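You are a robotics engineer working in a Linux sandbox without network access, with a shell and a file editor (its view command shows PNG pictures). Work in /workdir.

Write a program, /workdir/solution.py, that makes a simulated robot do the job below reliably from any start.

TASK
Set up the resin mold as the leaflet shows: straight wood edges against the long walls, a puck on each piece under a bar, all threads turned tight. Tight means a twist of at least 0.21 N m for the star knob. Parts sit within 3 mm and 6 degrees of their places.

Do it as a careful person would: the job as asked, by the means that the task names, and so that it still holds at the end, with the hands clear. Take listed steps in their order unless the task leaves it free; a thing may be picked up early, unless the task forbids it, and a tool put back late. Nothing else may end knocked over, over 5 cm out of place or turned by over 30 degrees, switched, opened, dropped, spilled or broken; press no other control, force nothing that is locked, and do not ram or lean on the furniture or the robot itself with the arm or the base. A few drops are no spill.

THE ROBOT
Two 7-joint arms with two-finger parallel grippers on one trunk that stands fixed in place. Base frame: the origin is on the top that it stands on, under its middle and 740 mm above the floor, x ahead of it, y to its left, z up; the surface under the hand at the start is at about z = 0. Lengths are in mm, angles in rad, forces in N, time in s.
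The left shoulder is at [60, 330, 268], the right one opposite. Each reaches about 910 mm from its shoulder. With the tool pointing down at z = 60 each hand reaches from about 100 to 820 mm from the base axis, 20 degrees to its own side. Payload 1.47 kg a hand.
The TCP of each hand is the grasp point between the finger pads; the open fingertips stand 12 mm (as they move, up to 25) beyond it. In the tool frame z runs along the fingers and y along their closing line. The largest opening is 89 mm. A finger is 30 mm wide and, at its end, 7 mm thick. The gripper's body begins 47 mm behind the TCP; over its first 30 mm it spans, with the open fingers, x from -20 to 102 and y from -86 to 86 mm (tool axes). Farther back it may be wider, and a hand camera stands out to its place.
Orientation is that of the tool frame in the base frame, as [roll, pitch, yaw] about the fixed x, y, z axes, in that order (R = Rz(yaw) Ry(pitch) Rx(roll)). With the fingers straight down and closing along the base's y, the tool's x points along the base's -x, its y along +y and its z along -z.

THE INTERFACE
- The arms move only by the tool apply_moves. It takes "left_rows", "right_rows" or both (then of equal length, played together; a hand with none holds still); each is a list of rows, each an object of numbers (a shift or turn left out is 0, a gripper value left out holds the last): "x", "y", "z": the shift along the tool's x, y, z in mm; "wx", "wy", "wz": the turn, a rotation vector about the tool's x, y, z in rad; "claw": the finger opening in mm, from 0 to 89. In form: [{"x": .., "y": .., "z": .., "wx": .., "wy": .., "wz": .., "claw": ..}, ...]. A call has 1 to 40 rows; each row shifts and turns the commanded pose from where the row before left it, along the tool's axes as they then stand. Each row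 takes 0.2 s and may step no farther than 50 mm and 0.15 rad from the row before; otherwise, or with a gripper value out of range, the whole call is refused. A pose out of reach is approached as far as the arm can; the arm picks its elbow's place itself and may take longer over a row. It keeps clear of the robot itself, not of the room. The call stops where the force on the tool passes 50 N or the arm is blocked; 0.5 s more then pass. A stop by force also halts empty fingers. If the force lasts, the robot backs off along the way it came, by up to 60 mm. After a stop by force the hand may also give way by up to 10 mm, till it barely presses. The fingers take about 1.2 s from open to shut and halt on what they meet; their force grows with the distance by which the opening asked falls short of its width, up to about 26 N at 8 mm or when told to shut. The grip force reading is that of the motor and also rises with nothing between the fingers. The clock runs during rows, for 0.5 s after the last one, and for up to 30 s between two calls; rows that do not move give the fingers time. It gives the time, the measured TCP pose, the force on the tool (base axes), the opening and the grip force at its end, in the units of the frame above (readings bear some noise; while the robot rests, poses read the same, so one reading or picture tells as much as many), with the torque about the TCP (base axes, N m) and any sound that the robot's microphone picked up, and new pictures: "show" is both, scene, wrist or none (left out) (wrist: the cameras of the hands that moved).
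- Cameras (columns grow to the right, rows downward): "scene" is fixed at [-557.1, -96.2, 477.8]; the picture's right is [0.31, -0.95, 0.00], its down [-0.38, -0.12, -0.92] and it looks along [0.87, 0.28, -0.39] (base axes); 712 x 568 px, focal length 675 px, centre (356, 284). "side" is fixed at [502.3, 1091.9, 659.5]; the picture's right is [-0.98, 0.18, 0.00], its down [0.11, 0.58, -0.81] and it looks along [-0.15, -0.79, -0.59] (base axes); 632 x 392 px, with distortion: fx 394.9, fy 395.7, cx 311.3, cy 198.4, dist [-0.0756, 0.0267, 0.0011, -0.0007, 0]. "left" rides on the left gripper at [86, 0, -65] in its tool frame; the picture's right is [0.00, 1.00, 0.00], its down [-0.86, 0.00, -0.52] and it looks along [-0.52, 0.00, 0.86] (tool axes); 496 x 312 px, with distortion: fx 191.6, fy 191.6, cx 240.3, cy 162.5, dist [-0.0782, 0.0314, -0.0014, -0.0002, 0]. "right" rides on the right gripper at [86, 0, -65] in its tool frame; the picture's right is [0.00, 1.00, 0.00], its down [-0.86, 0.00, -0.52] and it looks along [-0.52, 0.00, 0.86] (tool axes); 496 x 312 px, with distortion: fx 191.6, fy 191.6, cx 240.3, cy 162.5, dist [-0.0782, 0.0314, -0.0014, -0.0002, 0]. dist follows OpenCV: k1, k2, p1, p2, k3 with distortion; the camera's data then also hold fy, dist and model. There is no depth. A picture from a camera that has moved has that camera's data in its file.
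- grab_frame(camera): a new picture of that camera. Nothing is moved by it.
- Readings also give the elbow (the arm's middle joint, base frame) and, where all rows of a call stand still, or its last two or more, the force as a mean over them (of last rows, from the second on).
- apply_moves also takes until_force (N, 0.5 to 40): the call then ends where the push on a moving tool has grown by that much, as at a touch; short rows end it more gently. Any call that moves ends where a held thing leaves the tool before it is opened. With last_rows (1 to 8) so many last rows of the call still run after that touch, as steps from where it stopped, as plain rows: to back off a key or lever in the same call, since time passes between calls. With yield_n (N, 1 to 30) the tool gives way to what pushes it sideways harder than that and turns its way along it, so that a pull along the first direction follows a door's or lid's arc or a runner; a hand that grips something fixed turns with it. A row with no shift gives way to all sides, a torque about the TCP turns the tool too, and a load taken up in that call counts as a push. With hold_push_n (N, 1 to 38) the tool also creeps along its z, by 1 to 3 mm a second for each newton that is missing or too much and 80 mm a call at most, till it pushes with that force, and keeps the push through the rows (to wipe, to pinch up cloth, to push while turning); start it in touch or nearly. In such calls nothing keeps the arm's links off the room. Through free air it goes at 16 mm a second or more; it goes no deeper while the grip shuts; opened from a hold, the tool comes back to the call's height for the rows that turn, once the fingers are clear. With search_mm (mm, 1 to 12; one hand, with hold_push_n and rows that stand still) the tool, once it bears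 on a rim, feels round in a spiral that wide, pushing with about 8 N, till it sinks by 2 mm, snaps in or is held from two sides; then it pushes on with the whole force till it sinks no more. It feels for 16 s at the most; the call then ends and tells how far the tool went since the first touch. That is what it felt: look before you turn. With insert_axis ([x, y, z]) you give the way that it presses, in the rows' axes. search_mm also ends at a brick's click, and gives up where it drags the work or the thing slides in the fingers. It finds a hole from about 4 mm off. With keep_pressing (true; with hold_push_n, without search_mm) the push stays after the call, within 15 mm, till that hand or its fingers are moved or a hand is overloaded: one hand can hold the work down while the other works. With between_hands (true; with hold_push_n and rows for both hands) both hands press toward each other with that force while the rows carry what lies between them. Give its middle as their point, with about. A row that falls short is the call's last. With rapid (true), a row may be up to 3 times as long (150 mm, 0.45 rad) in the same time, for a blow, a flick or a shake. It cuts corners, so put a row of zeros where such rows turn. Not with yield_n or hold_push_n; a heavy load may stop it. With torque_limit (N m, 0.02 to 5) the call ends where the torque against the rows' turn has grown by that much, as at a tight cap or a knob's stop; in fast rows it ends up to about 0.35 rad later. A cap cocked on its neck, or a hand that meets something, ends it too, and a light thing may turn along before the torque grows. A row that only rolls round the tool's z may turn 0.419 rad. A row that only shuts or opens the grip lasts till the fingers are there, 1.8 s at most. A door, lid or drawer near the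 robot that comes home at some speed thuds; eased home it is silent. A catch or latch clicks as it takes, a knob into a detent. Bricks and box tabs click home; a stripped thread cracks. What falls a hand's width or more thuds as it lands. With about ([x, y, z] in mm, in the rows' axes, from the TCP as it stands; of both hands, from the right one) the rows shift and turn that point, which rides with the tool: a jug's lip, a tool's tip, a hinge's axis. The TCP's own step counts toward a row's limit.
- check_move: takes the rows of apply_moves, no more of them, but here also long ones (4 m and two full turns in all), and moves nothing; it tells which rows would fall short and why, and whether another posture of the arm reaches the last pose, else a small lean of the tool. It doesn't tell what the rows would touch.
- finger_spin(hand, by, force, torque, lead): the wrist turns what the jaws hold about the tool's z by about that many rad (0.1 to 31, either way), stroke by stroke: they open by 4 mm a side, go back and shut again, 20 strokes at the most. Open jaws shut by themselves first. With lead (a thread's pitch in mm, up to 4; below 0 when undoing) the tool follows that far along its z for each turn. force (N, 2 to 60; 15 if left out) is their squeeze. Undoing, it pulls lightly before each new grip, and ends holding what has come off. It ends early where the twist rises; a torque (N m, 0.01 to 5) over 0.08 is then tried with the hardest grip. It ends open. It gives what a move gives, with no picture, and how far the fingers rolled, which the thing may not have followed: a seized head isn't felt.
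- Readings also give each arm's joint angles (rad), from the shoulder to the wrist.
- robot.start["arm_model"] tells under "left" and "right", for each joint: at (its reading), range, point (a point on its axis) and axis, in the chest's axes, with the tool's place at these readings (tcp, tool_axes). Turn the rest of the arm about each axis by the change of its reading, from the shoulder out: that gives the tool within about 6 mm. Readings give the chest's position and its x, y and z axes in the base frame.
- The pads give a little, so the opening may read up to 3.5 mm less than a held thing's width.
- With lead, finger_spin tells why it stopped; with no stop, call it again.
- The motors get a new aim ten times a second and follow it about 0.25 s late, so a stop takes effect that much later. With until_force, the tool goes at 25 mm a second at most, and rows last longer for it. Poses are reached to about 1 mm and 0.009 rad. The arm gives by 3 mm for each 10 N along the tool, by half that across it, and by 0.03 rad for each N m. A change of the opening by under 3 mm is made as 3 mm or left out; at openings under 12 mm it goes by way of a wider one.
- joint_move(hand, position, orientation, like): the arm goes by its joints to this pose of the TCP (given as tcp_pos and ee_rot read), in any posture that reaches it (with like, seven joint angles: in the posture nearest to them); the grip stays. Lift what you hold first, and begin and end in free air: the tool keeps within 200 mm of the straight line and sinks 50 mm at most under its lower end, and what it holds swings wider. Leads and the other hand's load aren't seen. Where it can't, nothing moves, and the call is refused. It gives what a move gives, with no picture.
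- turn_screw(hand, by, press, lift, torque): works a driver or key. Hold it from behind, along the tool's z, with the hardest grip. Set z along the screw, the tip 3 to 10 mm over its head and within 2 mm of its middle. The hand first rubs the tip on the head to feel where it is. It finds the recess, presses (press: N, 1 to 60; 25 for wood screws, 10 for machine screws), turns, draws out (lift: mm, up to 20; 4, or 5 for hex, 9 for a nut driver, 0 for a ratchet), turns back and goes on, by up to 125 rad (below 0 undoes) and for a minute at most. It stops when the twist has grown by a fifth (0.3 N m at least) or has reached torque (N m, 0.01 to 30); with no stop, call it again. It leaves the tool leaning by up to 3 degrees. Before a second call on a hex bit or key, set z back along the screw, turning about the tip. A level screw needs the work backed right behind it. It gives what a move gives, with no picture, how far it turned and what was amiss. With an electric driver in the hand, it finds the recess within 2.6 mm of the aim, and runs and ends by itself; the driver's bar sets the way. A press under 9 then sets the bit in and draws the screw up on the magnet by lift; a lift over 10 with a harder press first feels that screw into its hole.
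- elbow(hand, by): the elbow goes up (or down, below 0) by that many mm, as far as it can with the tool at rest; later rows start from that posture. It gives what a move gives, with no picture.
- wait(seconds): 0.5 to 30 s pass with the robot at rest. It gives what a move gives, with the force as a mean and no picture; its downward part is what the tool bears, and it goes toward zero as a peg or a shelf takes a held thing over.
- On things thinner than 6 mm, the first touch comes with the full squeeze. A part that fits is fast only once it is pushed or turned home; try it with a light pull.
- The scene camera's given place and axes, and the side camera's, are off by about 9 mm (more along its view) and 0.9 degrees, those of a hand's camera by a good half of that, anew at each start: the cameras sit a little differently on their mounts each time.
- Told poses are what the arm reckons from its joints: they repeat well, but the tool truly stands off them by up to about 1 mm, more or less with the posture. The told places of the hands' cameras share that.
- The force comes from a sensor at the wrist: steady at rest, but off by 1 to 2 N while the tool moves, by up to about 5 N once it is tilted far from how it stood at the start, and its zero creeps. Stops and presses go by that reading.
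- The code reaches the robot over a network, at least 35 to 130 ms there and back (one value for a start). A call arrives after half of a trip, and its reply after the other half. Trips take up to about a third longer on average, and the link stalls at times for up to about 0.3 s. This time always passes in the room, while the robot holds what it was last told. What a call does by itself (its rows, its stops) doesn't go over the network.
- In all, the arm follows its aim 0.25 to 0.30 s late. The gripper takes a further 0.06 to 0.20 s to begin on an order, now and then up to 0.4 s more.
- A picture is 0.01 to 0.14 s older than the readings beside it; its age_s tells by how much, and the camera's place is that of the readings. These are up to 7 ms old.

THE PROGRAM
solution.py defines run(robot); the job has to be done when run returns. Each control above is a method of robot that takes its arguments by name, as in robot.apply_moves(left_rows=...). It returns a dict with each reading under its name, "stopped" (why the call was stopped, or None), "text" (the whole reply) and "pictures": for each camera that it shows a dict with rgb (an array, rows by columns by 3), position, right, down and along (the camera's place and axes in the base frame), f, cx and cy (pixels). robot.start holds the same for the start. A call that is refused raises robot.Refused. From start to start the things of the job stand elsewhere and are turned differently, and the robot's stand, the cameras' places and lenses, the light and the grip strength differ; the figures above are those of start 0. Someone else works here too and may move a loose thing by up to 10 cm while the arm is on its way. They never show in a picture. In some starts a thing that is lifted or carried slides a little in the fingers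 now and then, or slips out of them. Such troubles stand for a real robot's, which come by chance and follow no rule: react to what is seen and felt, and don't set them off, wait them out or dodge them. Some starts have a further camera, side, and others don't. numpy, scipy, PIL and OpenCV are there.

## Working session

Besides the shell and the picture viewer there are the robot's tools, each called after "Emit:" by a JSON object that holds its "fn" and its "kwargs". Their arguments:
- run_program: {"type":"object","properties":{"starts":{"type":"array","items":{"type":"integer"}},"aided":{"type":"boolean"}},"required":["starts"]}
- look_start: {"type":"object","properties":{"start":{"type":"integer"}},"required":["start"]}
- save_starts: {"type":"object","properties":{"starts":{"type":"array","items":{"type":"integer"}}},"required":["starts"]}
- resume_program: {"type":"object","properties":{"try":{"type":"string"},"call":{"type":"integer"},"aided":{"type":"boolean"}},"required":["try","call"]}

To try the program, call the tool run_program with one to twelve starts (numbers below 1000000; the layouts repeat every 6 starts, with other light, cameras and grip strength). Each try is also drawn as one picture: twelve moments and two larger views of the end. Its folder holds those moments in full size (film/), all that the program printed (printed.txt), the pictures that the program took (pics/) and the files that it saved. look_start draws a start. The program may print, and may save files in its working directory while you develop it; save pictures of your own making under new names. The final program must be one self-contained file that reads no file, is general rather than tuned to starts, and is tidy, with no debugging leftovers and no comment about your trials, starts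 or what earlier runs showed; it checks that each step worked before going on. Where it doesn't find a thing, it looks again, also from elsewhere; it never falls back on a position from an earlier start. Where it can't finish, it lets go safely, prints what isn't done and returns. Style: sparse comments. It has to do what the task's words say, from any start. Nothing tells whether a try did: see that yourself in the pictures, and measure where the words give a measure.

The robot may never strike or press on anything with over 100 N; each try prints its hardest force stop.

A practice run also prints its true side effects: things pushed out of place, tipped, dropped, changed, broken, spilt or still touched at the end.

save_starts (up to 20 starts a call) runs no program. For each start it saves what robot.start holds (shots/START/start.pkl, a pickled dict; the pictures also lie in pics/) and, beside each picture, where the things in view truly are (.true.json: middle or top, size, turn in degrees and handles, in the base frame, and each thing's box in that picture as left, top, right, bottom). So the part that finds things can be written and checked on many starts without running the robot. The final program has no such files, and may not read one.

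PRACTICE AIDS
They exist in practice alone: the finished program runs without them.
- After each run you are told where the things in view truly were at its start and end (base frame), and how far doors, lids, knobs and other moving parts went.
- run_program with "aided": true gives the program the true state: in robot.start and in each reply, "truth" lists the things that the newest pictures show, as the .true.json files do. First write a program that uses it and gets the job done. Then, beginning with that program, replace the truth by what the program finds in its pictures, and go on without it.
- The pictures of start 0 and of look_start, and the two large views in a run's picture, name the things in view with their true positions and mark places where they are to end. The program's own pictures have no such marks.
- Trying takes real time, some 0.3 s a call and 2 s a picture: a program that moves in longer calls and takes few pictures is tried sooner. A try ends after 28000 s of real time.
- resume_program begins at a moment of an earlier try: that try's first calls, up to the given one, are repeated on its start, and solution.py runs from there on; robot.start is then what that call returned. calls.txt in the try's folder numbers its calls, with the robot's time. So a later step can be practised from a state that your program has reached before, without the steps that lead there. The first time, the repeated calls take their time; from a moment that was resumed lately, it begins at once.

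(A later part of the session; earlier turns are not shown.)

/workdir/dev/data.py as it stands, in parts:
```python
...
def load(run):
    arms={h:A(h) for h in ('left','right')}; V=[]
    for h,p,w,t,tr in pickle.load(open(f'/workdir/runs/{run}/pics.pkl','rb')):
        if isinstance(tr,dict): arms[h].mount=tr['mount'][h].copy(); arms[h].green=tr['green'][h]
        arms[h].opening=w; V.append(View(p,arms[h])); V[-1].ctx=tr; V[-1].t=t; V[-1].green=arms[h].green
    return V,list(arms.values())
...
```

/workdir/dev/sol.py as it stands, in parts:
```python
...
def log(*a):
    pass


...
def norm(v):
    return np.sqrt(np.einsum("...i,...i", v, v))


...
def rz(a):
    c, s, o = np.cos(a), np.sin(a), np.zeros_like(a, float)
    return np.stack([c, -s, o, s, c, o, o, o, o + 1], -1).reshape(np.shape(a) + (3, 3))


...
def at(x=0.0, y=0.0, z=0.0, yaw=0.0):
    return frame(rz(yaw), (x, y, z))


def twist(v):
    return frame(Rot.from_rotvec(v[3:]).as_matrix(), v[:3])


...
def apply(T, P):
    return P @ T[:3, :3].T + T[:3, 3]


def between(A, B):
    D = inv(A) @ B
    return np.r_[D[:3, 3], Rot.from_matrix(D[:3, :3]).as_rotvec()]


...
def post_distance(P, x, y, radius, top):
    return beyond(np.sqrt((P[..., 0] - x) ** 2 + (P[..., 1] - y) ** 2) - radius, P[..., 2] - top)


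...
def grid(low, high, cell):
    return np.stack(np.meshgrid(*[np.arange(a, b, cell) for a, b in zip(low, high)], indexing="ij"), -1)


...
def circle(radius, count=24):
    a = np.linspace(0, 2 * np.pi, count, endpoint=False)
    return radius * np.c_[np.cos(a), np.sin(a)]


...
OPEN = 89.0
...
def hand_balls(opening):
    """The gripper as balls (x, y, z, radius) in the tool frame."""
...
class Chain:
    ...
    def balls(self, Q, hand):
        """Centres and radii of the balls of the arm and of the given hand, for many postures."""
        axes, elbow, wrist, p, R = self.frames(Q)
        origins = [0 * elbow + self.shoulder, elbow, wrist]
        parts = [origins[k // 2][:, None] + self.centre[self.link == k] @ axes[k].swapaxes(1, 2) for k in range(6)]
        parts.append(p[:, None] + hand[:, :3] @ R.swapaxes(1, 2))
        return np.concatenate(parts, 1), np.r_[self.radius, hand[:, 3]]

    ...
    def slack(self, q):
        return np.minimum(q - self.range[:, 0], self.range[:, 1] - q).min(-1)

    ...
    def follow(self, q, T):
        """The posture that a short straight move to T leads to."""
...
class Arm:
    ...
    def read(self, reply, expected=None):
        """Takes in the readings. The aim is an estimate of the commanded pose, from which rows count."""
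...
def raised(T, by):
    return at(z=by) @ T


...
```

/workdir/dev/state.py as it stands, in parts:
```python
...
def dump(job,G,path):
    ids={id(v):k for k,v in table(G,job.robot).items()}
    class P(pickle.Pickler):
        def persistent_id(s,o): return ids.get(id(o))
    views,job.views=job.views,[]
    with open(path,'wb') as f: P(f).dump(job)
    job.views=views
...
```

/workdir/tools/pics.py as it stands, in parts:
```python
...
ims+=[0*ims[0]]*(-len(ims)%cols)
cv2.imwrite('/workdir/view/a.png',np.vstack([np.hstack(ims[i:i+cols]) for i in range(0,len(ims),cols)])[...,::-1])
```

```bash
cd /workdir; grep -v check_move runs/022_start0/calls.txt | cut -c1-260; cat > dev/an_probe.py <<'E'
import pickle,re,sys
from sol import *
D=pickle.load(open('/workdir/runs/022_start0/probe.pkl','rb'))
np.set_printoptions(precision=1,suppress=True,linewidth=200)
out=[]
for d in D:
    t=d['rep']['text']; m=re.search(r'\(row (\d+): ([^;]*); short by ([\d.]+)',t)
    if not m: out.append((d['name'],'none',t[:60])); continue
    k,why,short=int(m[1]),m[2],float(m[3])
    if k<=2 or 'body' not in why: out.append((d['name'],'skip',k,why)); continue
    T=at(*(-d['d']*(2.5*(k-2)-short)))@d['T']; b=hand_balls(d['w']); P=apply(T,b[:,:3])
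    col={'own':(60,330),'other':(60,-330),'pole':(0,0)}[d['name']]
    g=(post_distance(P,*col,47,320) if d['name']!='pole' else np.minimum(post_distance(P,-5,0,18,1000),post_distance(P,0,0,47,105)))-b[:,3]
    i=g.argmin()
    dirn=T[:3,:3].T@-d['d']
    out.append((d['name'],'ok',round(float(np.degrees(np.arctan2(dirn[1],dirn[0])))),float(d['tilt']),int(d['w']),int(d['z']),'gap',round(float(g[i]),1),'ball',b[i].round().tolist(),'Pz',round(P[i,2]),short))
import collections
print(collections.Counter((o[0],o[1],o[3] if o[1]=='skip' else '') for o in out))
for o in sorted([o for o in out if o[1]=='ok' and o[0]==sys.argv[1]],key=lambda o:(o[3],o[5],abs(o[2]))): print(*o[2:])
E
cd dev; python an_probe.py other
```

```text
1 1.9 s joint_move
2 7.8 s joint_move
58 16.1 s joint_move
114 24.2 s joint_move
170 34.6 s joint_move
226 42.9 s joint_move
282 51.0 s joint_move
338 61.4 s joint_move
394 70.0 s joint_move
450 78.3 s joint_move
Counter({('own', 'ok', ''): 108, ('pole', 'ok', ''): 102, ('other', 'ok', ''): 82, ('other', 'skip', 'the arm would meet the other arm'): 76, ('own', 'skip', 'joint 2, 4 at its end (1 is at the shoulder)'): 29, ('pole', 'none', ''): 28, ('pole', 'skip', 'joint 2, 4 at its end (1 is at the shoulder)'): 16, ('own', 'skip', 'joint 4 at its end (1 is at the shoulder)'): 15, ('pole', 'skip', "the arm would meet the robot's body"): 12, ('own', 'skip', "the arm would meet the robot's body"): 11, ('other', 'skip', 'the arm is stretched'): 7, ('pole', 'skip', 'joint 1, 4 at its end (1 is at the shoulder)'): 6, ('own', 'skip', 'joint 4, 7 at its end (1 is at the shoulder)'): 2, ('pole', 'skip', 'joint 4 at its end (1 is at the shoulder)'): 1})
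-1 0.0 47 8 gap 16.5 ball [91.0, 0.0, -81.0, 25.0] Pz 112 5.0
1 0.0 36 8 gap 14.0 ball [91.0, 0.0, -81.0, 25.0] Pz 113 5.0
-21 0.0 47 8 gap 12.0 ball [91.0, 0.0, -81.0, 25.0] Pz 112 3.0
21 0.0 47 8 gap 15.8 ball [91.0, 0.0, -81.0, 25.0] Pz 112 4.0
-24 0.0 36 8 gap 11.3 ball [91.0, 0.0, -81.0, 25.0] Pz 113 3.0
-42 0.0 89 8 gap 15.2 ball [91.0, 0.0, -81.0, 25.0] Pz 101 5.0
48 0.0 36 8 gap 27.4 ball [91.0, 0.0, -81.0, 25.0] Pz 113 5.0
-50 0.0 47 8 gap 32.9 ball [91.0, 0.0, -81.0, 25.0] Pz 112 4.0
61 0.0 36 8 gap 30.8 ball [6.0, 52.0, -44.0, 12.0] Pz 76 4.0
73 0.0 47 8 gap 34.1 ball [6.0, 56.0, -45.0, 12.0] Pz 76 4.0
81 0.0 36 8 gap 47.2 ball [6.0, 52.0, -44.0, 12.0] Pz 76 3.0
-82 0.0 36 8 gap 51.6 ball [6.0, -52.0, -44.0, 12.0] Pz 76 5.0
-87 0.0 47 8 gap 47.7 ball [6.0, -56.0, -45.0, 12.0] Pz 76 4.0
88 0.0 36 8 gap 54.8 ball [6.0, 52.0, -44.0, 12.0] Pz 76 3.0
-93 0.0 47 8 gap 45.3 ball [-6.0, -56.0, -45.0, 12.0] Pz 76 4.0
93 0.0 89 8 gap 32.3 ball [-6.0, 73.0, -56.0, 12.0] Pz 76 5.0
-100 0.0 89 8 gap 36.3 ball [-6.0, -73.0, -56.0, 12.0] Pz 76 3.0
107 0.0 36 8 gap 50.9 ball [-6.0, 52.0, -44.0, 12.0] Pz 76 5.0
109 0.0 89 8 gap 34.8 ball [-6.0, 73.0, -56.0, 12.0] Pz 76 5.0
118 0.0 47 8 gap 42.8 ball [-6.0, 56.0, -45.0, 12.0] Pz 76 4.0
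118 0.0 89 8 gap 29.3 ball [-6.0, 73.0, -56.0, 12.0] Pz 76 4.0
-122 0.0 89 8 gap 14.9 ball [-6.0, -73.0, -56.0, 12.0] Pz 76 4.0
128 0.0 89 8 gap 29.4 ball [-6.0, 73.0, -56.0, 12.0] Pz 76 4.0
-132 0.0 47 8 gap 22.7 ball [-6.0, -56.0, -45.0, 12.0] Pz 76 5.0
-133 0.0 89 8 gap 18.6 ball [-6.0, -73.0, -56.0, 12.0] Pz 76 5.0
137 0.0 36 8 gap 27.4 ball [-46.0, 9.0, -91.0, 17.0] Pz 123 5.0
154 0.0 36 8 gap 17.1 ball [-46.0, 9.0, -91.0, 17.0] Pz 123 5.0
160 0.0 89 8 gap 16.6 ball [-46.0, 9.0, -91.0, 17.0] Pz 111 4.0
-162 0.0 47 8 gap 14.6 ball [-46.0, -9.0, -91.0, 17.0] Pz 122 5.0
165 0.0 36 8 gap 19.3 ball [-46.0, 9.0, -91.0, 17.0] Pz 123 5.0
-166 0.0 47 8 gap 14.7 ball [-46.0, -9.0, -91.0, 17.0] Pz 122 3.0
5 0.26 89 8 gap 12.4 ball [91.0, 0.0, -81.0, 25.0] Pz 121 4.0
6 0.26 36 8 gap 11.1 ball [91.0, 0.0, -81.0, 25.0] Pz 133 4.0
21 0.26 89 8 gap 15.0 ball [91.0, 0.0, -81.0, 25.0] Pz 121 4.0
48 0.26 47 8 gap 12.5 ball [91.0, 0.0, -81.0, 25.0] Pz 132 3.0
-52 0.26 89 8 gap 22.8 ball [91.0, 0.0, -81.0, 25.0] Pz 121 4.0
-57 0.26 47 8 gap 34.9 ball [91.0, 0.0, -81.0, 25.0] Pz 132 5.0
-77 0.26 47 8 gap 44.9 ball [6.0, -56.0, -45.0, 12.0] Pz 75 5.0
81 0.26 89 8 gap 34.6 ball [6.0, 73.0, -56.0, 12.0] Pz 75 5.0
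86 0.26 36 8 gap 50.9 ball [6.0, 52.0, -44.0, 12.0] Pz 75 4.0
90 0.26 89 8 gap 33.7 ball [6.0, 73.0, -56.0, 12.0] Pz 75 5.0
-101 0.26 47 8 gap 46.3 ball [-6.0, -56.0, -57.0, 12.0] Pz 84 4.0
107 0.26 89 8 gap 34.5 ball [-6.0, 73.0, -68.0, 12.0] Pz 84 5.0
108 0.26 47 8 gap 52.2 ball [-6.0, 56.0, -57.0, 12.0] Pz 84 5.0
-113 0.26 36 8 gap 41.4 ball [0.0, -45.0, -88.0, 18.0] Pz 116 3.0
113 0.26 47 8 gap 49.6 ball [-6.0, 56.0, -57.0, 12.0] Pz 84 3.0
124 0.26 47 8 gap 45.0 ball [-6.0, 56.0, -57.0, 12.0] Pz 84 4.0
58 0.26 89 110 gap 17.4 ball [6.0, 73.0, -56.0, 12.0] Pz 177 5.0
58 0.26 36 110 gap 26.2 ball [91.0, 0.0, -81.0, 25.0] Pz 235 5.0
-73 0.26 89 110 gap 16.0 ball [6.0, -73.0, -56.0, 12.0] Pz 177 3.0
-1 0.52 36 8 gap 7.2 ball [91.0, 0.0, -81.0, 25.0] Pz 144 3.0
5 0.52 36 8 gap 11.8 ball [91.0, 0.0, -81.0, 25.0] Pz 144 5.0
10 0.52 36 8 gap 8.6 ball [91.0, 0.0, -81.0, 25.0] Pz 144 4.0
30 0.52 89 8 gap 15.0 ball [91.0, 0.0, -81.0, 25.0] Pz 134 5.0
32 0.52 36 8 gap 11.0 ball [91.0, 0.0, -81.0, 25.0] Pz 144 4.0
-33 0.52 89 8 gap 14.2 ball [91.0, 0.0, -81.0, 25.0] Pz 134 5.0
36 0.52 47 8 gap 12.7 ball [91.0, 0.0, -81.0, 25.0] Pz 143 5.0
-38 0.52 89 8 gap 7.1 ball [91.0, 0.0, -81.0, 25.0] Pz 134 3.0
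73 0.52 47 8 gap 39.0 ball [6.0, 56.0, -45.0, 12.0] Pz 70 3.0
74 0.52 47 8 gap 36.1 ball [6.0, 56.0, -45.0, 12.0] Pz 70 4.0
97 0.52 47 8 gap 46.3 ball [6.0, 56.0, -45.0, 12.0] Pz 70 4.0
99 0.52 36 8 gap 49.2 ball [6.0, 52.0, -44.0, 12.0] Pz 70 3.0
108 0.52 47 8 gap 46.9 ball [-6.0, 56.0, -57.0, 12.0] Pz 74 5.0
67 0.52 89 110 gap 18.1 ball [12.0, 48.0, 9.0, 4.0] Pz 119 4.0
2 0.75 89 8 gap 10.3 ball [91.0, 0.0, -81.0, 25.0] Pz 138 4.0
-20 0.75 47 8 gap 14.6 ball [91.0, 0.0, -81.0, 25.0] Pz 146 4.0
-25 0.75 89 8 gap 9.0 ball [91.0, 0.0, -81.0, 25.0] Pz 138 5.0
-42 0.75 36 8 gap 27.2 ball [91.0, 0.0, -81.0, 25.0] Pz 147 4.0
-42 0.75 47 8 gap 25.8 ball [12.0, -27.0, 20.0, 4.0] Pz 18 4.0
-45 0.75 36 8 gap 30.6 ball [91.0, 0.0, -81.0, 25.0] Pz 147 5.0
-55 0.75 47 8 gap 36.1 ball [12.0, -27.0, 20.0, 4.0] Pz 18 5.0
69 0.75 47 8 gap 37.8 ball [12.0, 27.0, 20.0, 4.0] Pz 18 4.0
76 0.75 47 8 gap 44.3 ball [6.0, 56.0, -45.0, 12.0] Pz 62 4.0
85 0.75 89 8 gap 22.9 ball [6.0, 73.0, -56.0, 12.0] Pz 62 4.0
-98 0.75 47 8 gap 49.4 ball [6.0, -56.0, -45.0, 12.0] Pz 62 3.0
-98 0.75 47 8 gap 50.4 ball [6.0, -56.0, -45.0, 12.0] Pz 62 5.0
-99 0.75 89 8 gap 33.8 ball [6.0, -73.0, -56.0, 12.0] Pz 62 4.0
104 0.75 89 8 gap 35.2 ball [-6.0, 73.0, -68.0, 12.0] Pz 62 4.0
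-116 0.75 36 8 gap 47.1 ball [0.0, -45.0, -88.0, 18.0] Pz 90 4.0
63 0.75 36 110 gap 30.7 ball [12.0, 22.0, 21.0, 4.0] Pz 120 5.0
66 0.75 47 110 gap 29.4 ball [12.0, 27.0, 20.0, 4.0] Pz 120 5.0
115 0.75 89 110 gap 23.2 ball [-6.0, 73.0, -68.0, 12.0] Pz 164 5.0
```

```bash
cd /workdir/dev; cat > an_probe2.py <<'E'
import pickle,re,sys
from sol import *
import matplotlib; matplotlib.use('Agg'); import matplotlib.pyplot as plt
D=pickle.load(open('/workdir/runs/022_start0/probe.pkl','rb'))
R=[]
for d in D:
    t=d['rep']['text']; m=re.search(r'\(row (\d+): ([^;]*); short by ([\d.]+)',t)
    if not m: continue
    k,why,short=int(m[1]),m[2],float(m[3])
    if k<=2 or 'body' not in why: continue
    T=at(*(-d['d']*(2.5*(k-2)-short)))@d['T']
    col={'own':(60,330),'other':(60,-330),'pole':(0,0)}[d['name']]
    R.append(dict(name=d['name'],T=T,col=col,tilt=d['tilt'],z=d['z'],w=d['w'],d=d['d']))
pickle.dump(R,open('bound.pkl','wb'))
fig,ax=plt.subplots(2,3,figsize=(15,9))
for r in R:
    T=r['T']; yaw=np.arctan2(*T[1::-1,1])+np.pi/2
    c=(np.array(r['col'])-T[:2,3])@rz(yaw)[:2,:2]
    a=ax[int(r['z']>50),['own','other','pole'].index(r['name'])]
    a.plot(c[0],abs(c[1]),'o',color={0:'k',0.26:'b',0.52:'g',0.75:'r'}[r['tilt']],ms=3+r['w']/20); a.set_title(f"{r['name']} {r['z']}"); a.set_aspect(1); a.grid(True); a.set_xlim(-230,230); a.set_ylim(0,230)
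plt.tight_layout(); plt.savefig('/workdir/view/a.png',dpi=90)
E
python an_probe2.py; grep -n -i "force" ../runs/022_start0/printed.txt | head
```

```text
Traceback (most recent call last):
  File "/workdir/dev/an_probe2.py", line 3, in <module>
    import matplotlib; matplotlib.use('Agg'); import matplotlib.pyplot as plt
    ^^^^^^^^^^^^^^^^^
ModuleNotFoundError: No module named 'matplotlib'
```

View /workdir/view/a.png

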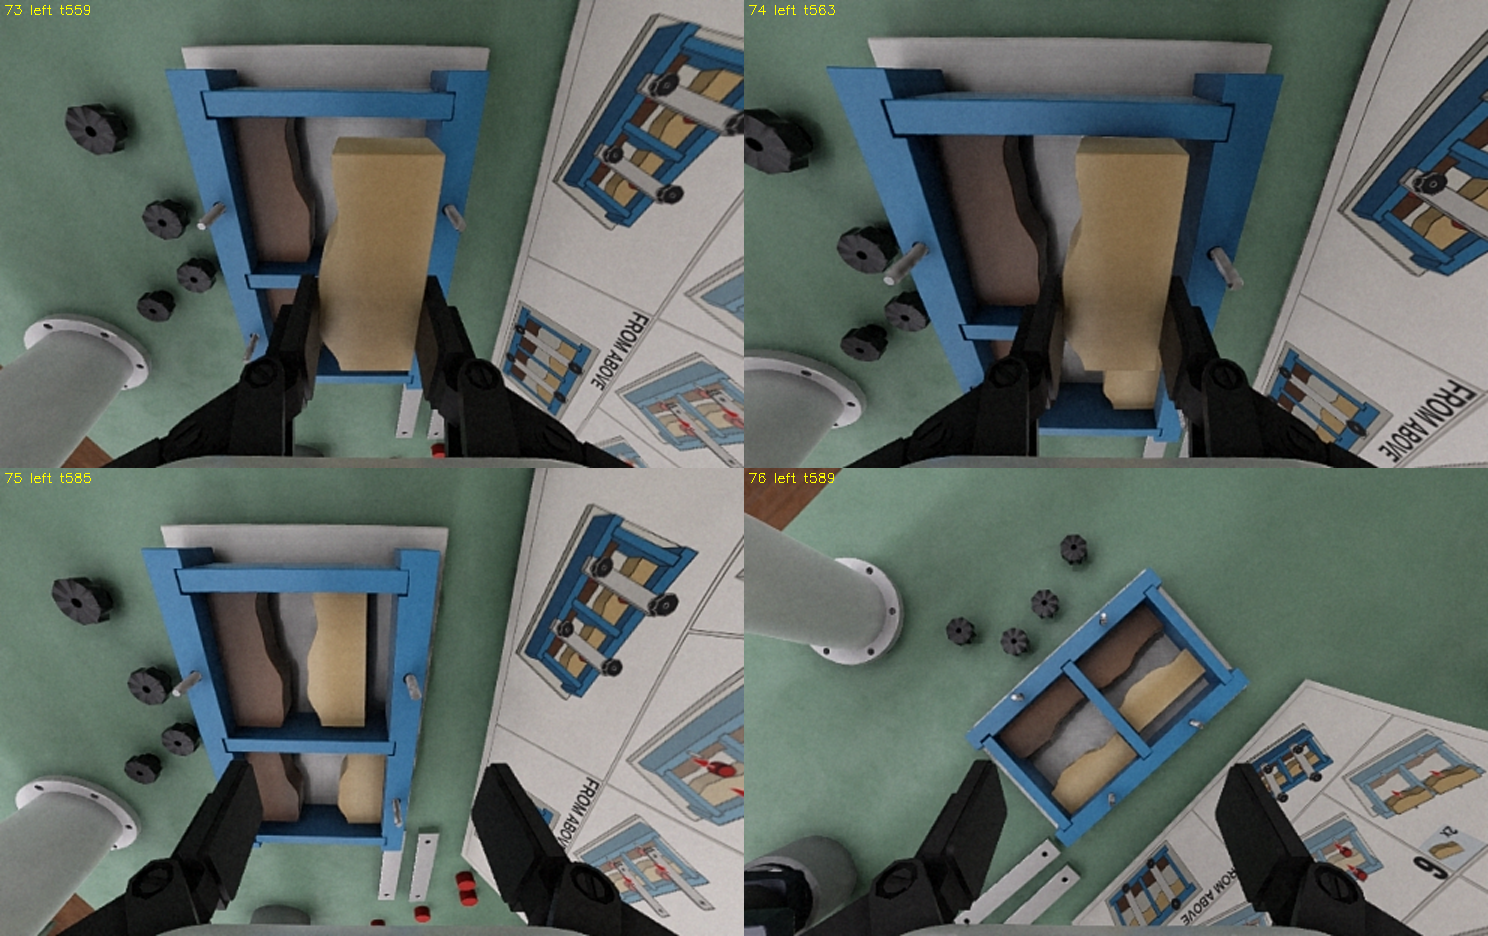

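View /workdir/runs/022_start0/film.png

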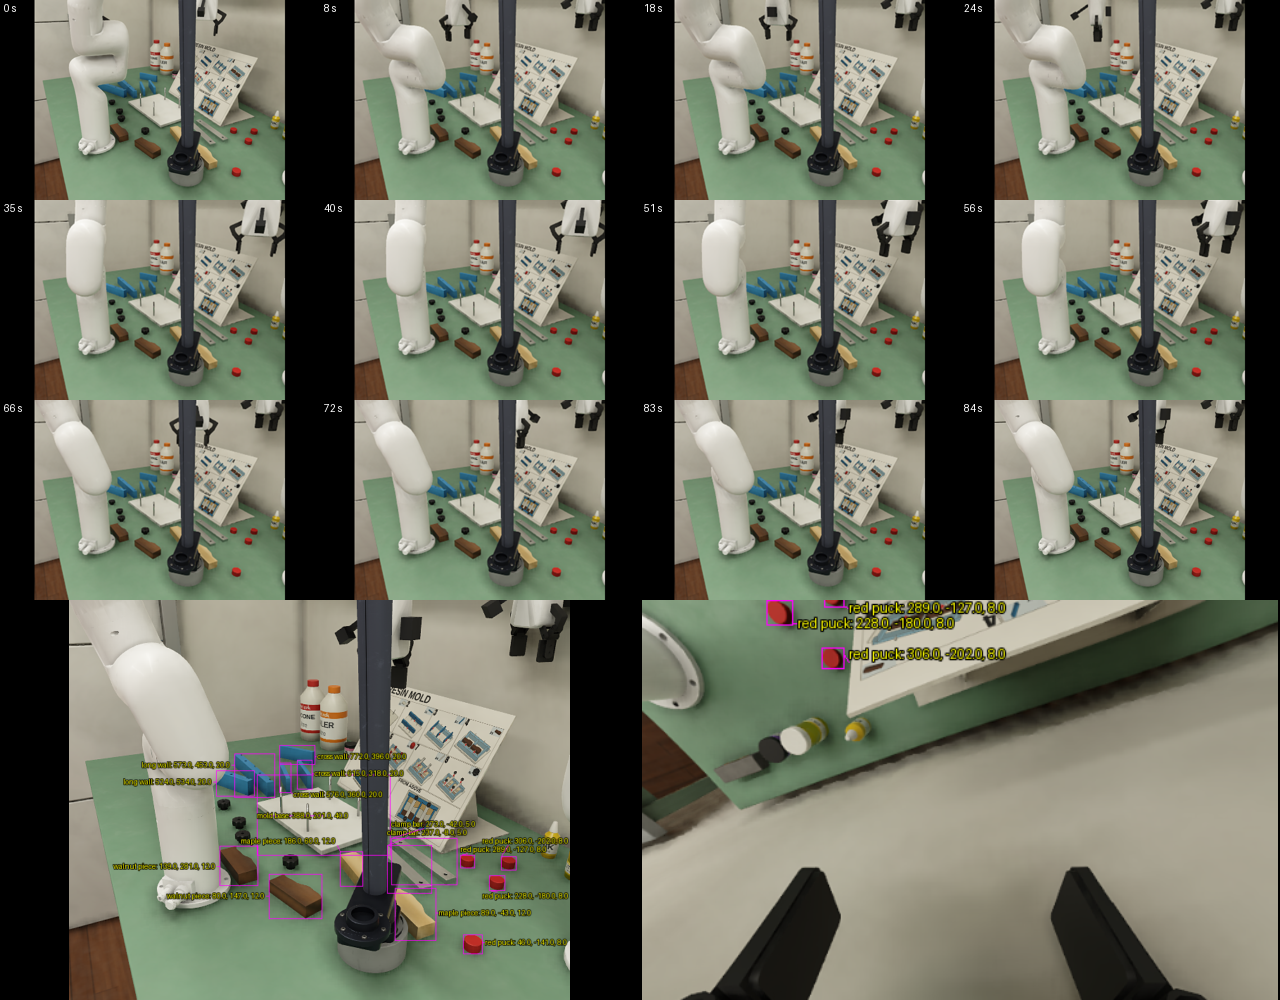

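```bash
cd /workdir/dev; python - <<'E'
import re
s=open('an_probe2.py').read()
s=s.replace("import matplotlib; matplotlib.use('Agg'); import matplotlib.pyplot as plt\n","")
s=s[:s.index('fig,ax')]+'''im=np.full((2*260,3*500,3),255,np.uint8)
for i in range(2):
  for j in range(3):
    for x in range(-200,201,50): cv2.line(im,(j*500+250+x,i*260+10),(j*500+250+x,i*260+250),(220,220,220) if x else (100,100,100))
    for y in range(0,201,50): cv2.line(im,(j*500+20,i*260+250-y),(j*500+480,i*260+250-y),(220,220,220))
for r in R:
    T=r['T']; yaw=np.arctan2(*T[1::-1,1])+np.pi/2
    c=(np.array(r['col'])-T[:2,3])@rz(yaw)[:2,:2]
    i,j=int(r['z']>50),['own','other','pole'].index(r['name'])
    cv2.circle(im,(int(j*500+250+c[0]),int(i*260+250-abs(c[1]))),2+int(r['w']>60),{0:(0,0,0),0.26:(255,0,0),0.52:(0,170,0),0.75:(0,0,255)}[r['tilt']],-1)
cv2.imwrite('/workdir/view/a.png',im)
'''
open('an_probe2.py','w').write(s)
E
python an_probe2.py
```

```text
(no output)
```

View /workdir/view/a.png

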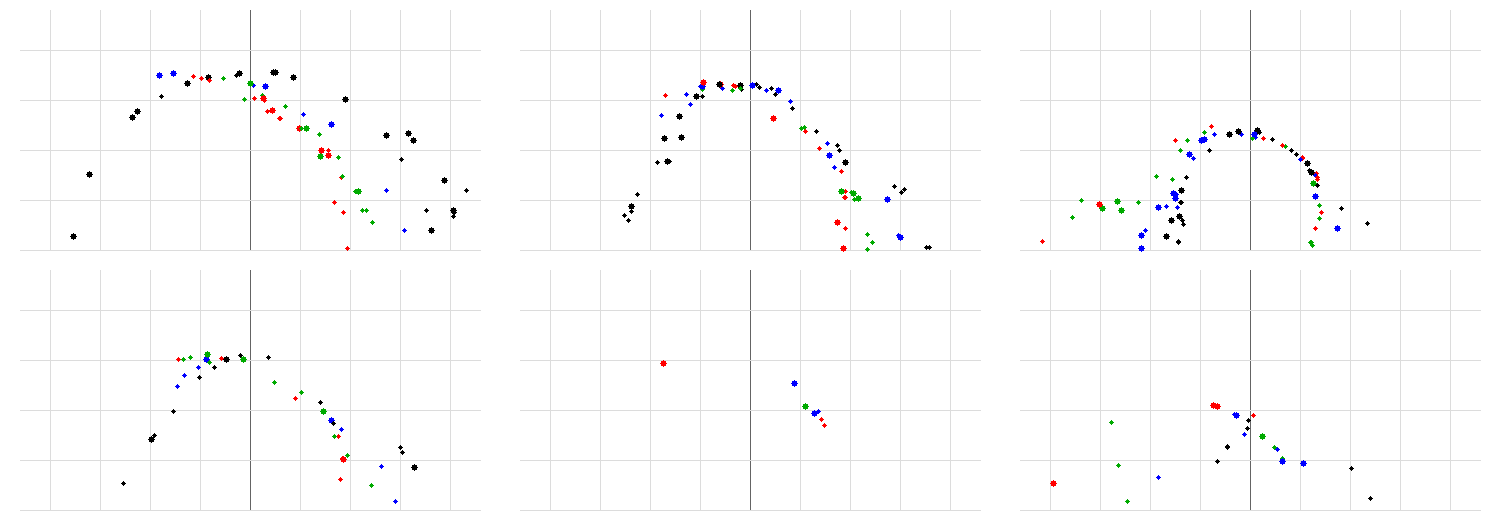

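```bash
cd /workdir/dev; cat > an_probe3.py <<'E'
import pickle
from sol import *
from scipy.optimize import least_squares
np.set_printoptions(precision=1,suppress=True,linewidth=200)
R=pickle.load(open('bound.pkl','rb'))
b=hand_balls(OPEN)
grp=np.where(b[:,0]>50,0,np.where(b[:,0]<-40,1,np.where(b[:,3]==12,2,np.where(b[:,2]>-50,3,4))))
def gap(r,x,full=False):
    P=apply(r['T'],b[:,:3])
    if r['name']=='pole': d=np.minimum(post_distance(P,-5,0,x[3],1000),post_distance(P,0,0,x[4],x[5]))
    else: d=np.minimum(post_distance(P,*r['col'],x[0],330),post_distance(P,*r['col'],x[1],x[2]))
    g=d-b[:,3]-np.r_[x[6:10],0][grp]
    return (g.min(),grp[g.argmin()],P[g.argmin(),2]) if full else g.min()
x0=np.array([58,76,80,25,55,105,0,0,0,0.])
f=lambda x:np.r_[[gap(r,x) for r in R if r['name']!='own' or r['z']>50],(x-x0)*0.05]
x=least_squares(f,x0,loss='soft_l1',f_scale=1.5).x; print(x)
for n in ('other','pole','own'):
  for z in (8,110):
    for t in (0,.26,.52,.75):
        o=[gap(r,x,1) for r in R if r['name']==n and r['z']==z and r['tilt']==t]
        print(n,z,t,' '.join(f"{'cbkfx'[k]}{g:.0f}" for g,k,_ in sorted(o,key=lambda o:(o[1],o[0]))))
E
python an_probe3.py
```

```text
[ 77.9  90.   86.4  28.3  66.7  64.9 -18.4 -12.4 -11.4 -12. ]
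other 8 0 c-1 c-0 c2 c3 c4 b-4 b-4 b-2 b-1 b1 k-11 k-11 k-3 k-2 k-2 k-1 k-0 k-0 k-0 k-0 k-0 k1 k1 k1 k1 k1 k1 k2 k3 k5 f-7
other 8 0.26 c-1 c-0 c3 k-3 k-2 k-0 k-0 k1 k2 k2 k3 k3 k3 k4 f-3 f-2
other 8 0.52 c-5 c-5 c-4 c-1 c-1 c0 c2 c3 k-4 k-2 k-2 k-2 k1
other 8 0.75 c-2 c2 k-9 k-2 k2 k2 k3 k4 f-6 f-5 f-2 f-1 f-0 f0 f1
other 110 0 
other 110 0.26 k-3 k-2 k3
other 110 0.52 f-1
other 110 0.75 k4 f0 f1
pole 8 0 c8 c11 b-3 b-2 b-2 b-2 f-2 f-1 f-1 f-0 f-0 f-0 f-0 f0 f0 f0 f0 f0 f1 f1 f2 f3 x-0 x2 x5
pole 8 0.26 c0 b5 b5 b8 f-6 f-3 f-3 f-3 f-3 f-2 f-1 f-0 f0 f1 f1 f6 x-10 x-4 x-4 x-1 x1
pole 8 0.52 c-7 c-7 c-6 b5 b5 b6 b29 b30 f-7 f-3 f-1 f-1 f0 f1 f1 f1 x-1 x0 x1
pole 8 0.75 b-5 b29 k-4 k-3 k1 f-1 f-1 f-1 f-0 f-0 f0 f0 f1
pole 110 0 c-4 c5 k-15 k-12 x-13 x-12 x-10
pole 110 0.26 c11 b-5 k-20 k-7 k-6 f3 f4
pole 110 0.52 f1 f3 f6 x-1 x13 x42
pole 110 0.75 k2 k2 k10 x48
own 8 0 c8 c9 c25 c26 c30 c31 c31 c31 c33 c37 c40 c49 b43 b44 k12 k13 k15 k15 k16 k16 k19 k24 k28 k34 k36
own 8 0.26 c5 c7 k-1 k2 k2 k14 k26 k31
own 8 0.52 c-1 c3 c4 c4 c7 k-8 k-2 k-1 k1 k3 k6 k8 f-10 f1 f5 f6
own 8 0.75 c2 k-8 k-4 k-4 k-4 k-3 k-0 k1 k6 k8 k10 f-11 f-4 f-3 f-3 f-1 f-0 f0
own 110 0 c0 c0 c2 b-1 b-0 b-0 k-6 k-4 k-4 k-3 k1 k2 k3 x-2
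own 110 0.26 c-7 c-6 c-1 c6 k-8 k-4 k-3 k1
own 110 0.52 c-5 c2 c2 k-6 k-4 k1 k4 k4 k4 k8 f8
own 110 0.75 c-0 k0 k2 f1 f8 f8 f9 f9
```

```bash
cd /workdir/dev; cat > an_probe4.py <<'E'
import pickle,re
from sol import *
np.set_printoptions(precision=2,suppress=True,linewidth=200)
D=pickle.load(open('/workdir/runs/022_start0/probe.pkl','rb'))
ch=Chain(pickle.load(open('/workdir/shots/0/start.pkl','rb')),'left')
b=hand_balls(OPEN)
def body(P):
    d=[post_distance(P,-5,0,18,1000),post_distance(P,0,0,55,65)]
    for x,y in((60,330),(60,-330)): d+=[post_distance(P,x,y,64,330),post_distance(P,x,y,78,86)]
    return np.min(d,0)
out=[]
for d in D:
    t=d['rep']['text']; m=re.search(r'\(row (\d+): ([^;]*); short by ([\d.]+)',t)
    if not m: continue
    k,why,short=int(m[1]),m[2],float(m[3])
    if k<=2 or 'body' not in why: continue
    T=at(*(-d['d']*(2.5*(k-2)-short)))@d['T']
    q=d['q']; poses=[d['T0'],raised(d['T'],150),d['T'],T]
    for A,B in zip(poses,poses[1:]):
        v=between(A,B)
        for s in np.linspace(0,1,15)[1:]: q=ch.follow(q,A@twist(v*s))
    C,r=ch.balls(q[None],b); link=np.r_[ch.link,np.full(len(b),6)]
    hand=(body(C[0,link==6])-r[link==6]).min()
    if hand>7:
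        G=norm(C[0][:,None]-C[0])-r[:,None]-r
        pairs={f'{i}-{j}':int(G[link==i][:,link==j].min()) for i in range(4) for j in range(max(4,i+3),7)}
        pairs.update({f'B-{j}':int((body(C[0,link==j])-r[link==j]).min()) for j in range(2,6)})
        print(d['name'],d['z'],d['tilt'],int(hand),q,ch.slack(q).round(2),sorted(pairs.items(),key=lambda p:p[1])[:3])
E
python an_probe4.py
```

```text
own 8 0.0 34 [ 0.57 -0.65  0.84  3.22  0.92  0.6  -1.4 ] -0.06 [('B-4', -36), ('1-4', -6), ('1-5', 6)]
own 110 0.75 10 [ 0.02 -0.53 -0.59  2.84  0.    1.46 -2.72] 0.32 [('0-6', 34), ('1-6', 63), ('B-4', 94)]
own 8 0.0 28 [ 0.69 -0.58  0.28  3.26  0.34  0.46 -2.32] -0.11 [('B-4', -30), ('0-4', 6), ('B-5', 7)]
own 8 0.0 16 [ 0.83 -0.59  0.59  3.24  0.68  0.51 -2.07] -0.08 [('B-4', -32), ('0-4', 8), ('1-4', 10)]
own 110 0.75 7 [ 0.3  -0.44 -0.26  2.85  0.06  1.45 -2.92] 0.13 [('0-6', 28), ('1-6', 46), ('B-4', 90)]
own 8 0.0 22 [ 0.46 -0.58  0.04  3.27  0.05  0.45 -2.47] -0.11 [('B-4', -20), ('B-5', 0), ('0-4', 11)]
own 8 0.0 15 [ 0.08 -0.58  0.18  3.27  0.23  0.45 -1.45] -0.11 [('B-4', -27), ('B-5', 3), ('0-4', 7)]
own 8 0.0 15 [ 0.25 -0.69 -0.12  3.27 -0.14  0.56 -2.53] -0.11 [('B-4', -15), ('B-5', -5), ('0-4', 15)]
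own 8 0.0 12 [-0.35 -0.7  -0.1   3.28 -0.12  0.57 -1.43] -0.12 [('B-4', -17), ('B-5', -6), ('0-4', 13)]
own 8 0.0 13 [-0.25 -0.58 -0.05  3.27 -0.06  0.45 -1.48] -0.12 [('B-4', -16), ('B-5', -4), ('0-4', 13)]
own 8 0.0 15 [ 0.76 -0.59  0.46  3.25  0.55  0.49 -2.11] -0.1 [('B-4', -32), ('0-4', 5), ('1-5', 12)]
own 110 0.52 10 [-0.1  -0.93 -0.43  3.02  0.02  1.39 -2.36] 0.14 [('0-6', 26), ('1-6', 37), ('B-5', 46)]
own 8 0.26 31 [ 0.14 -0.55  0.87  3.26  0.51  0.32  1.17] -0.1 [('B-4', -31), ('1-5', -10), ('1-4', -5)]
own 8 0.26 26 [ 0.12 -0.57  0.88  3.26  0.5   0.36  1.25] -0.1 [('B-4', -32), ('1-5', -11), ('1-4', -5)]
own 8 0.0 36 [-0.34 -0.6  -0.58  3.25 -0.68  0.52 -0.48] -0.09 [('B-5', -9), ('0-5', 4), ('B-4', 16)]
own 8 0.0 41 [-0.12 -0.58 -0.11  3.27 -0.14  0.45 -0.01] -0.11 [('B-4', -12), ('B-5', -5), ('0-4', 16)]
own 8 0.0 24 [ 0.03 -0.69  0.35  3.26  0.41  0.58  0.84] -0.1 [('B-4', -24), ('0-4', 6), ('B-5', 8)]
own 8 0.0 42 [ 0.17 -0.58 -0.07  3.27 -0.09  0.45 -0.4 ] -0.12 [('B-4', -15), ('B-5', -4), ('0-4', 14)]
own 8 0.0 19 [ 0.04 -0.58 -0.24  3.27 -0.3   0.46  1.37] -0.11 [('B-5', -7), ('B-4', -4), ('0-5', 13)]
own 8 0.0 24 [ 0.37 -0.43  0.59  3.15  0.6   0.42  2.44] 0.01 [('B-4', -6), ('1-4', 27), ('1-5', 31)]
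own 8 0.75 8 [-0.19 -0.22  0.62  3.07 -0.81  0.79  2.74] 0.08 [('1-5', 22), ('B-5', 34), ('1-4', 55)]
own 110 0.52 9 [ 0.2  -0.85  0.44  3.    0.02  1.37  2.49] 0.16 [('0-6', 29), ('B-4', 51), ('B-5', 56)]
own 8 0.52 8 [ 0.04 -0.48  0.52  3.18 -0.42  0.63  2.33] -0.02 [('1-5', 6), ('B-5', 12), ('B-4', 20)]
own 8 0.0 24 [ 0.27 -0.55  0.75  3.13  0.74  0.57  2.87] 0.03 [('B-4', -9), ('1-4', 15), ('1-5', 29)]
own 8 0.0 22 [ 0.41 -0.54  0.7   3.14  0.7   0.54  2.53] 0.02 [('B-4', -9), ('1-4', 18), ('1-5', 29)]
own 8 0.0 22 [ 0.34 -0.57  0.83  3.12  0.81  0.58  2.81] 0.04 [('B-4', -10), ('1-4', 9), ('1-5', 27)]
own 8 0.75 10 [-0.18 -0.25  0.74  3.09 -0.8   0.75  2.71] 0.07 [('1-5', 11), ('B-5', 30), ('1-4', 44)]
own 8 0.0 33 [ 0.34 -0.46  0.4   3.19  0.45  0.42  2.25] -0.03 [('B-4', -13), ('0-4', 26), ('1-5', 28)]
own 8 0.26 14 [ 0.11 -0.55  0.35  3.22  0.02  0.64  2.41] -0.06 [('B-4', -5), ('B-5', 13), ('1-5', 16)]
own 8 0.0 16 [-0.14 -0.56 -0.18  3.26 -0.22  0.45  1.83] -0.1 [('B-4', -5), ('B-5', -4), ('0-5', 17)]
own 8 0.0 41 [ 0.19 -0.48  0.85  3.06  0.75  0.53  2.93] 0.09 [('B-4', 9), ('1-4', 17), ('1-5', 40)]
own 8 0.0 19 [ 0.47 -0.46  0.81  3.12  0.78  0.47  2.47] 0.04 [('B-4', -6), ('1-4', 10), ('1-5', 27)]
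own 8 0.0 30 [ 0.56 -0.48  0.62  3.17  0.66  0.46  2.17] -0.01 [('B-4', -17), ('1-4', 19), ('1-5', 23)]
pole 110 0.75 8 [ 0.8  -1.5   1.46  2.56  0.69  1.51  1.5 ] 0.52 [('B-5', 77), ('1-4', 79), ('1-6', 104)]
pole 8 0.0 7 [ 0.77 -0.1   0.81  2.87  0.22  0.35  1.46] 0.29 [('B-5', 27), ('1-4', 62), ('B-4', 83)]
pole 110 0.52 17 [ 1.02 -0.59  0.8   2.76  0.02  1.17  2.26] 0.4 [('B-5', -17), ('B-4', 57), ('1-4', 85)]
pole 8 0.75 28 [ 0.77  0.08  0.86  2.77 -0.38  1.06  3.05] 0.0 [('B-5', -17), ('B-4', 56), ('0-6', 78)]
pole 110 0.52 48 [ 1.   -0.77  0.99  2.73  0.39  1.44  2.5 ] 0.43 [('B-5', 24), ('1-6', 30), ('1-4', 72)]
pole 8 0.0 7 [ 1.08 -0.05  0.44  2.85  0.07  0.34  1.96] 0.31 [('B-5', 28), ('1-4', 95), ('B-4', 96)]
pole 8 0.52 27 [ 0.74 -0.35  1.25  2.86  0.47  1.    2.89] 0.16 [('B-5', 0), ('1-4', 34), ('0-6', 53)]
pole 110 0.75 48 [ 0.91 -0.47  0.89  2.77 -0.04  1.34  2.56] 0.39 [('B-5', -22), ('B-4', 45), ('0-6', 73)]
pole 8 0.52 25 [ 0.78 -0.33  1.2   2.87  0.33  0.96  2.8 ] 0.26 [('B-5', 4), ('1-4', 36), ('0-6', 51)]
```

```bash
cd /workdir; cat > tools/stats.py <<'E'
import sys,glob,re,collections
import numpy as np
np.set_printoptions(precision=1,suppress=True,linewidth=220)
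S=collections.defaultdict(lambda:collections.defaultdict(list))
num=lambda s:[float(x) for x in re.findall(r'-?\d+\.?\d*',s)]
for f in sorted(sum([glob.glob(f'/workdir/runs/{a}*/log.txt') for a in sys.argv[1:]],[])):
    kind=None
    for l in open(f):
        c,p,t=l.strip().split(' ',2)
        m=re.match(r'(long wall|cross wall|walnut|maple|puck|clamp bar|star knob).* (slot|spot) ',t)
        if m: kind=m[1] if m[2]=='slot' else None; tries=0; continue
        if not kind: continue
        if t.startswith('off'): tries+=1
        elif t.startswith('left at'): S[kind]['at'].append(num(t)[:7]); S[kind]['left'].append(last); S[kind]['tries'].append(tries-1)
        elif t.startswith('left'): last=num(t)[0]
        elif t.startswith('free z'): S[kind]['z'].append(num(t)[2])
for k,d in S.items():
    a=np.array(d['at']); print(k,len(a),'tries',collections.Counter(d['tries']).most_common(),'left',np.percentile(d['left'],[0,50,100]),'z',np.percentile(d['z'],[0,50,100]),'x',np.percentile(a[:,0],[0,50,100]),'y',np.percentile(a[:,1],[0,50,100]),'yaw',abs(a[:,5]).max(),'n',a[:,6].min())
E
python tools/stats.py 021; head -c 1500 runs/021_start58/calls.txt | head -5; ls -la runs/021_start58/ | head; cat runs/021_start58/.link 2>/dev/null | head -3; du -sh runs; df -h /workdir | tail -1
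```

```text
long wall 12 tries [(1, 10), (2, 2)] left [-0.2  0.4  0.7] z [-0.9  0.   0.9] x [-0.7 -0.1  1.3] y [-0.5  0.   0.7] yaw 8.0 n 233.0
cross wall 18 tries [(1, 16), (4, 1), (3, 1)] left [-0.6  0.   2.1] z [-1.  -0.5 -0.2] x [0. 0. 0.] y [-1.  -0.   0.6] yaw 9.0 n 83.0
walnut 11 tries [(1, 10), (4, 1)] left [-0.4  0.2  4. ] z [-1.   0.4  1.2] x [-0.6  1.   2.4] y [-1.1  0.3  1.3] yaw 11.0 n 64.0
maple 9 tries [(1, 8), (0, 1)] left [-0.2  0.4  0.5] z [0.  0.6 1.3] x [-2.  -1.5 -0.5] y [-0.4 -0.1  0.4] yaw 8.0 n 95.0
puck 12 tries [(1, 12)] left [-1.8 -0.2  0.9] z [-1.9 -0.8 -0.1] x [-0.7  0.   0.7] y [-1.4  0.4  2.3] yaw 0.0 n 14.0
clamp bar 6 tries [(1, 5), (4, 1)] left [-0.1  0.1  0.3] z [-0.3 -0.1  0.9] x [-0.7  0.2  0.8] y [-0.2  0.   1.3] yaw 4.0 n 165.0
star knob 12 tries [(1, 10), (4, 2)] left [-1.3 -0.5  0.1] z [-0.1  0.5  1. ] x [-0.8 -0.2  0.5] y [-1.1 -0.3  1. ] yaw 0.0 n 22.0
1 1.1 s apply_moves
2 2.0 s apply_moves
3 8.1 s joint_move
4 8.9 s apply_moves
5 12.8 s joint_move
total 272256
drwxr-xr-x  4 agent agent     4096 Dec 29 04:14 .
drwxr-xr-x 32 agent agent     4096 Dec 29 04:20 ..
-rw-r--r--  1 agent agent    12494 Jan  1  1970 calls.txt
drwxr-xr-x  2 agent agent     4096 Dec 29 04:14 film
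-rw-r--r--  1 agent agent  1235192 Jan  1  1970 film.png
-rw-r--r--  1 agent agent    15791 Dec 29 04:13 log.txt
drwxr-xr-x  2 agent agent    12288 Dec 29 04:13 pics
-rw-r--r--  1 agent agent 56654919 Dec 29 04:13 pics.pkl
-rw-r--r--  1 agent agent        0 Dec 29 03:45 printed.txt
2.2G	runs
/dev/vda        252G  5.6G   76G   7% /
```

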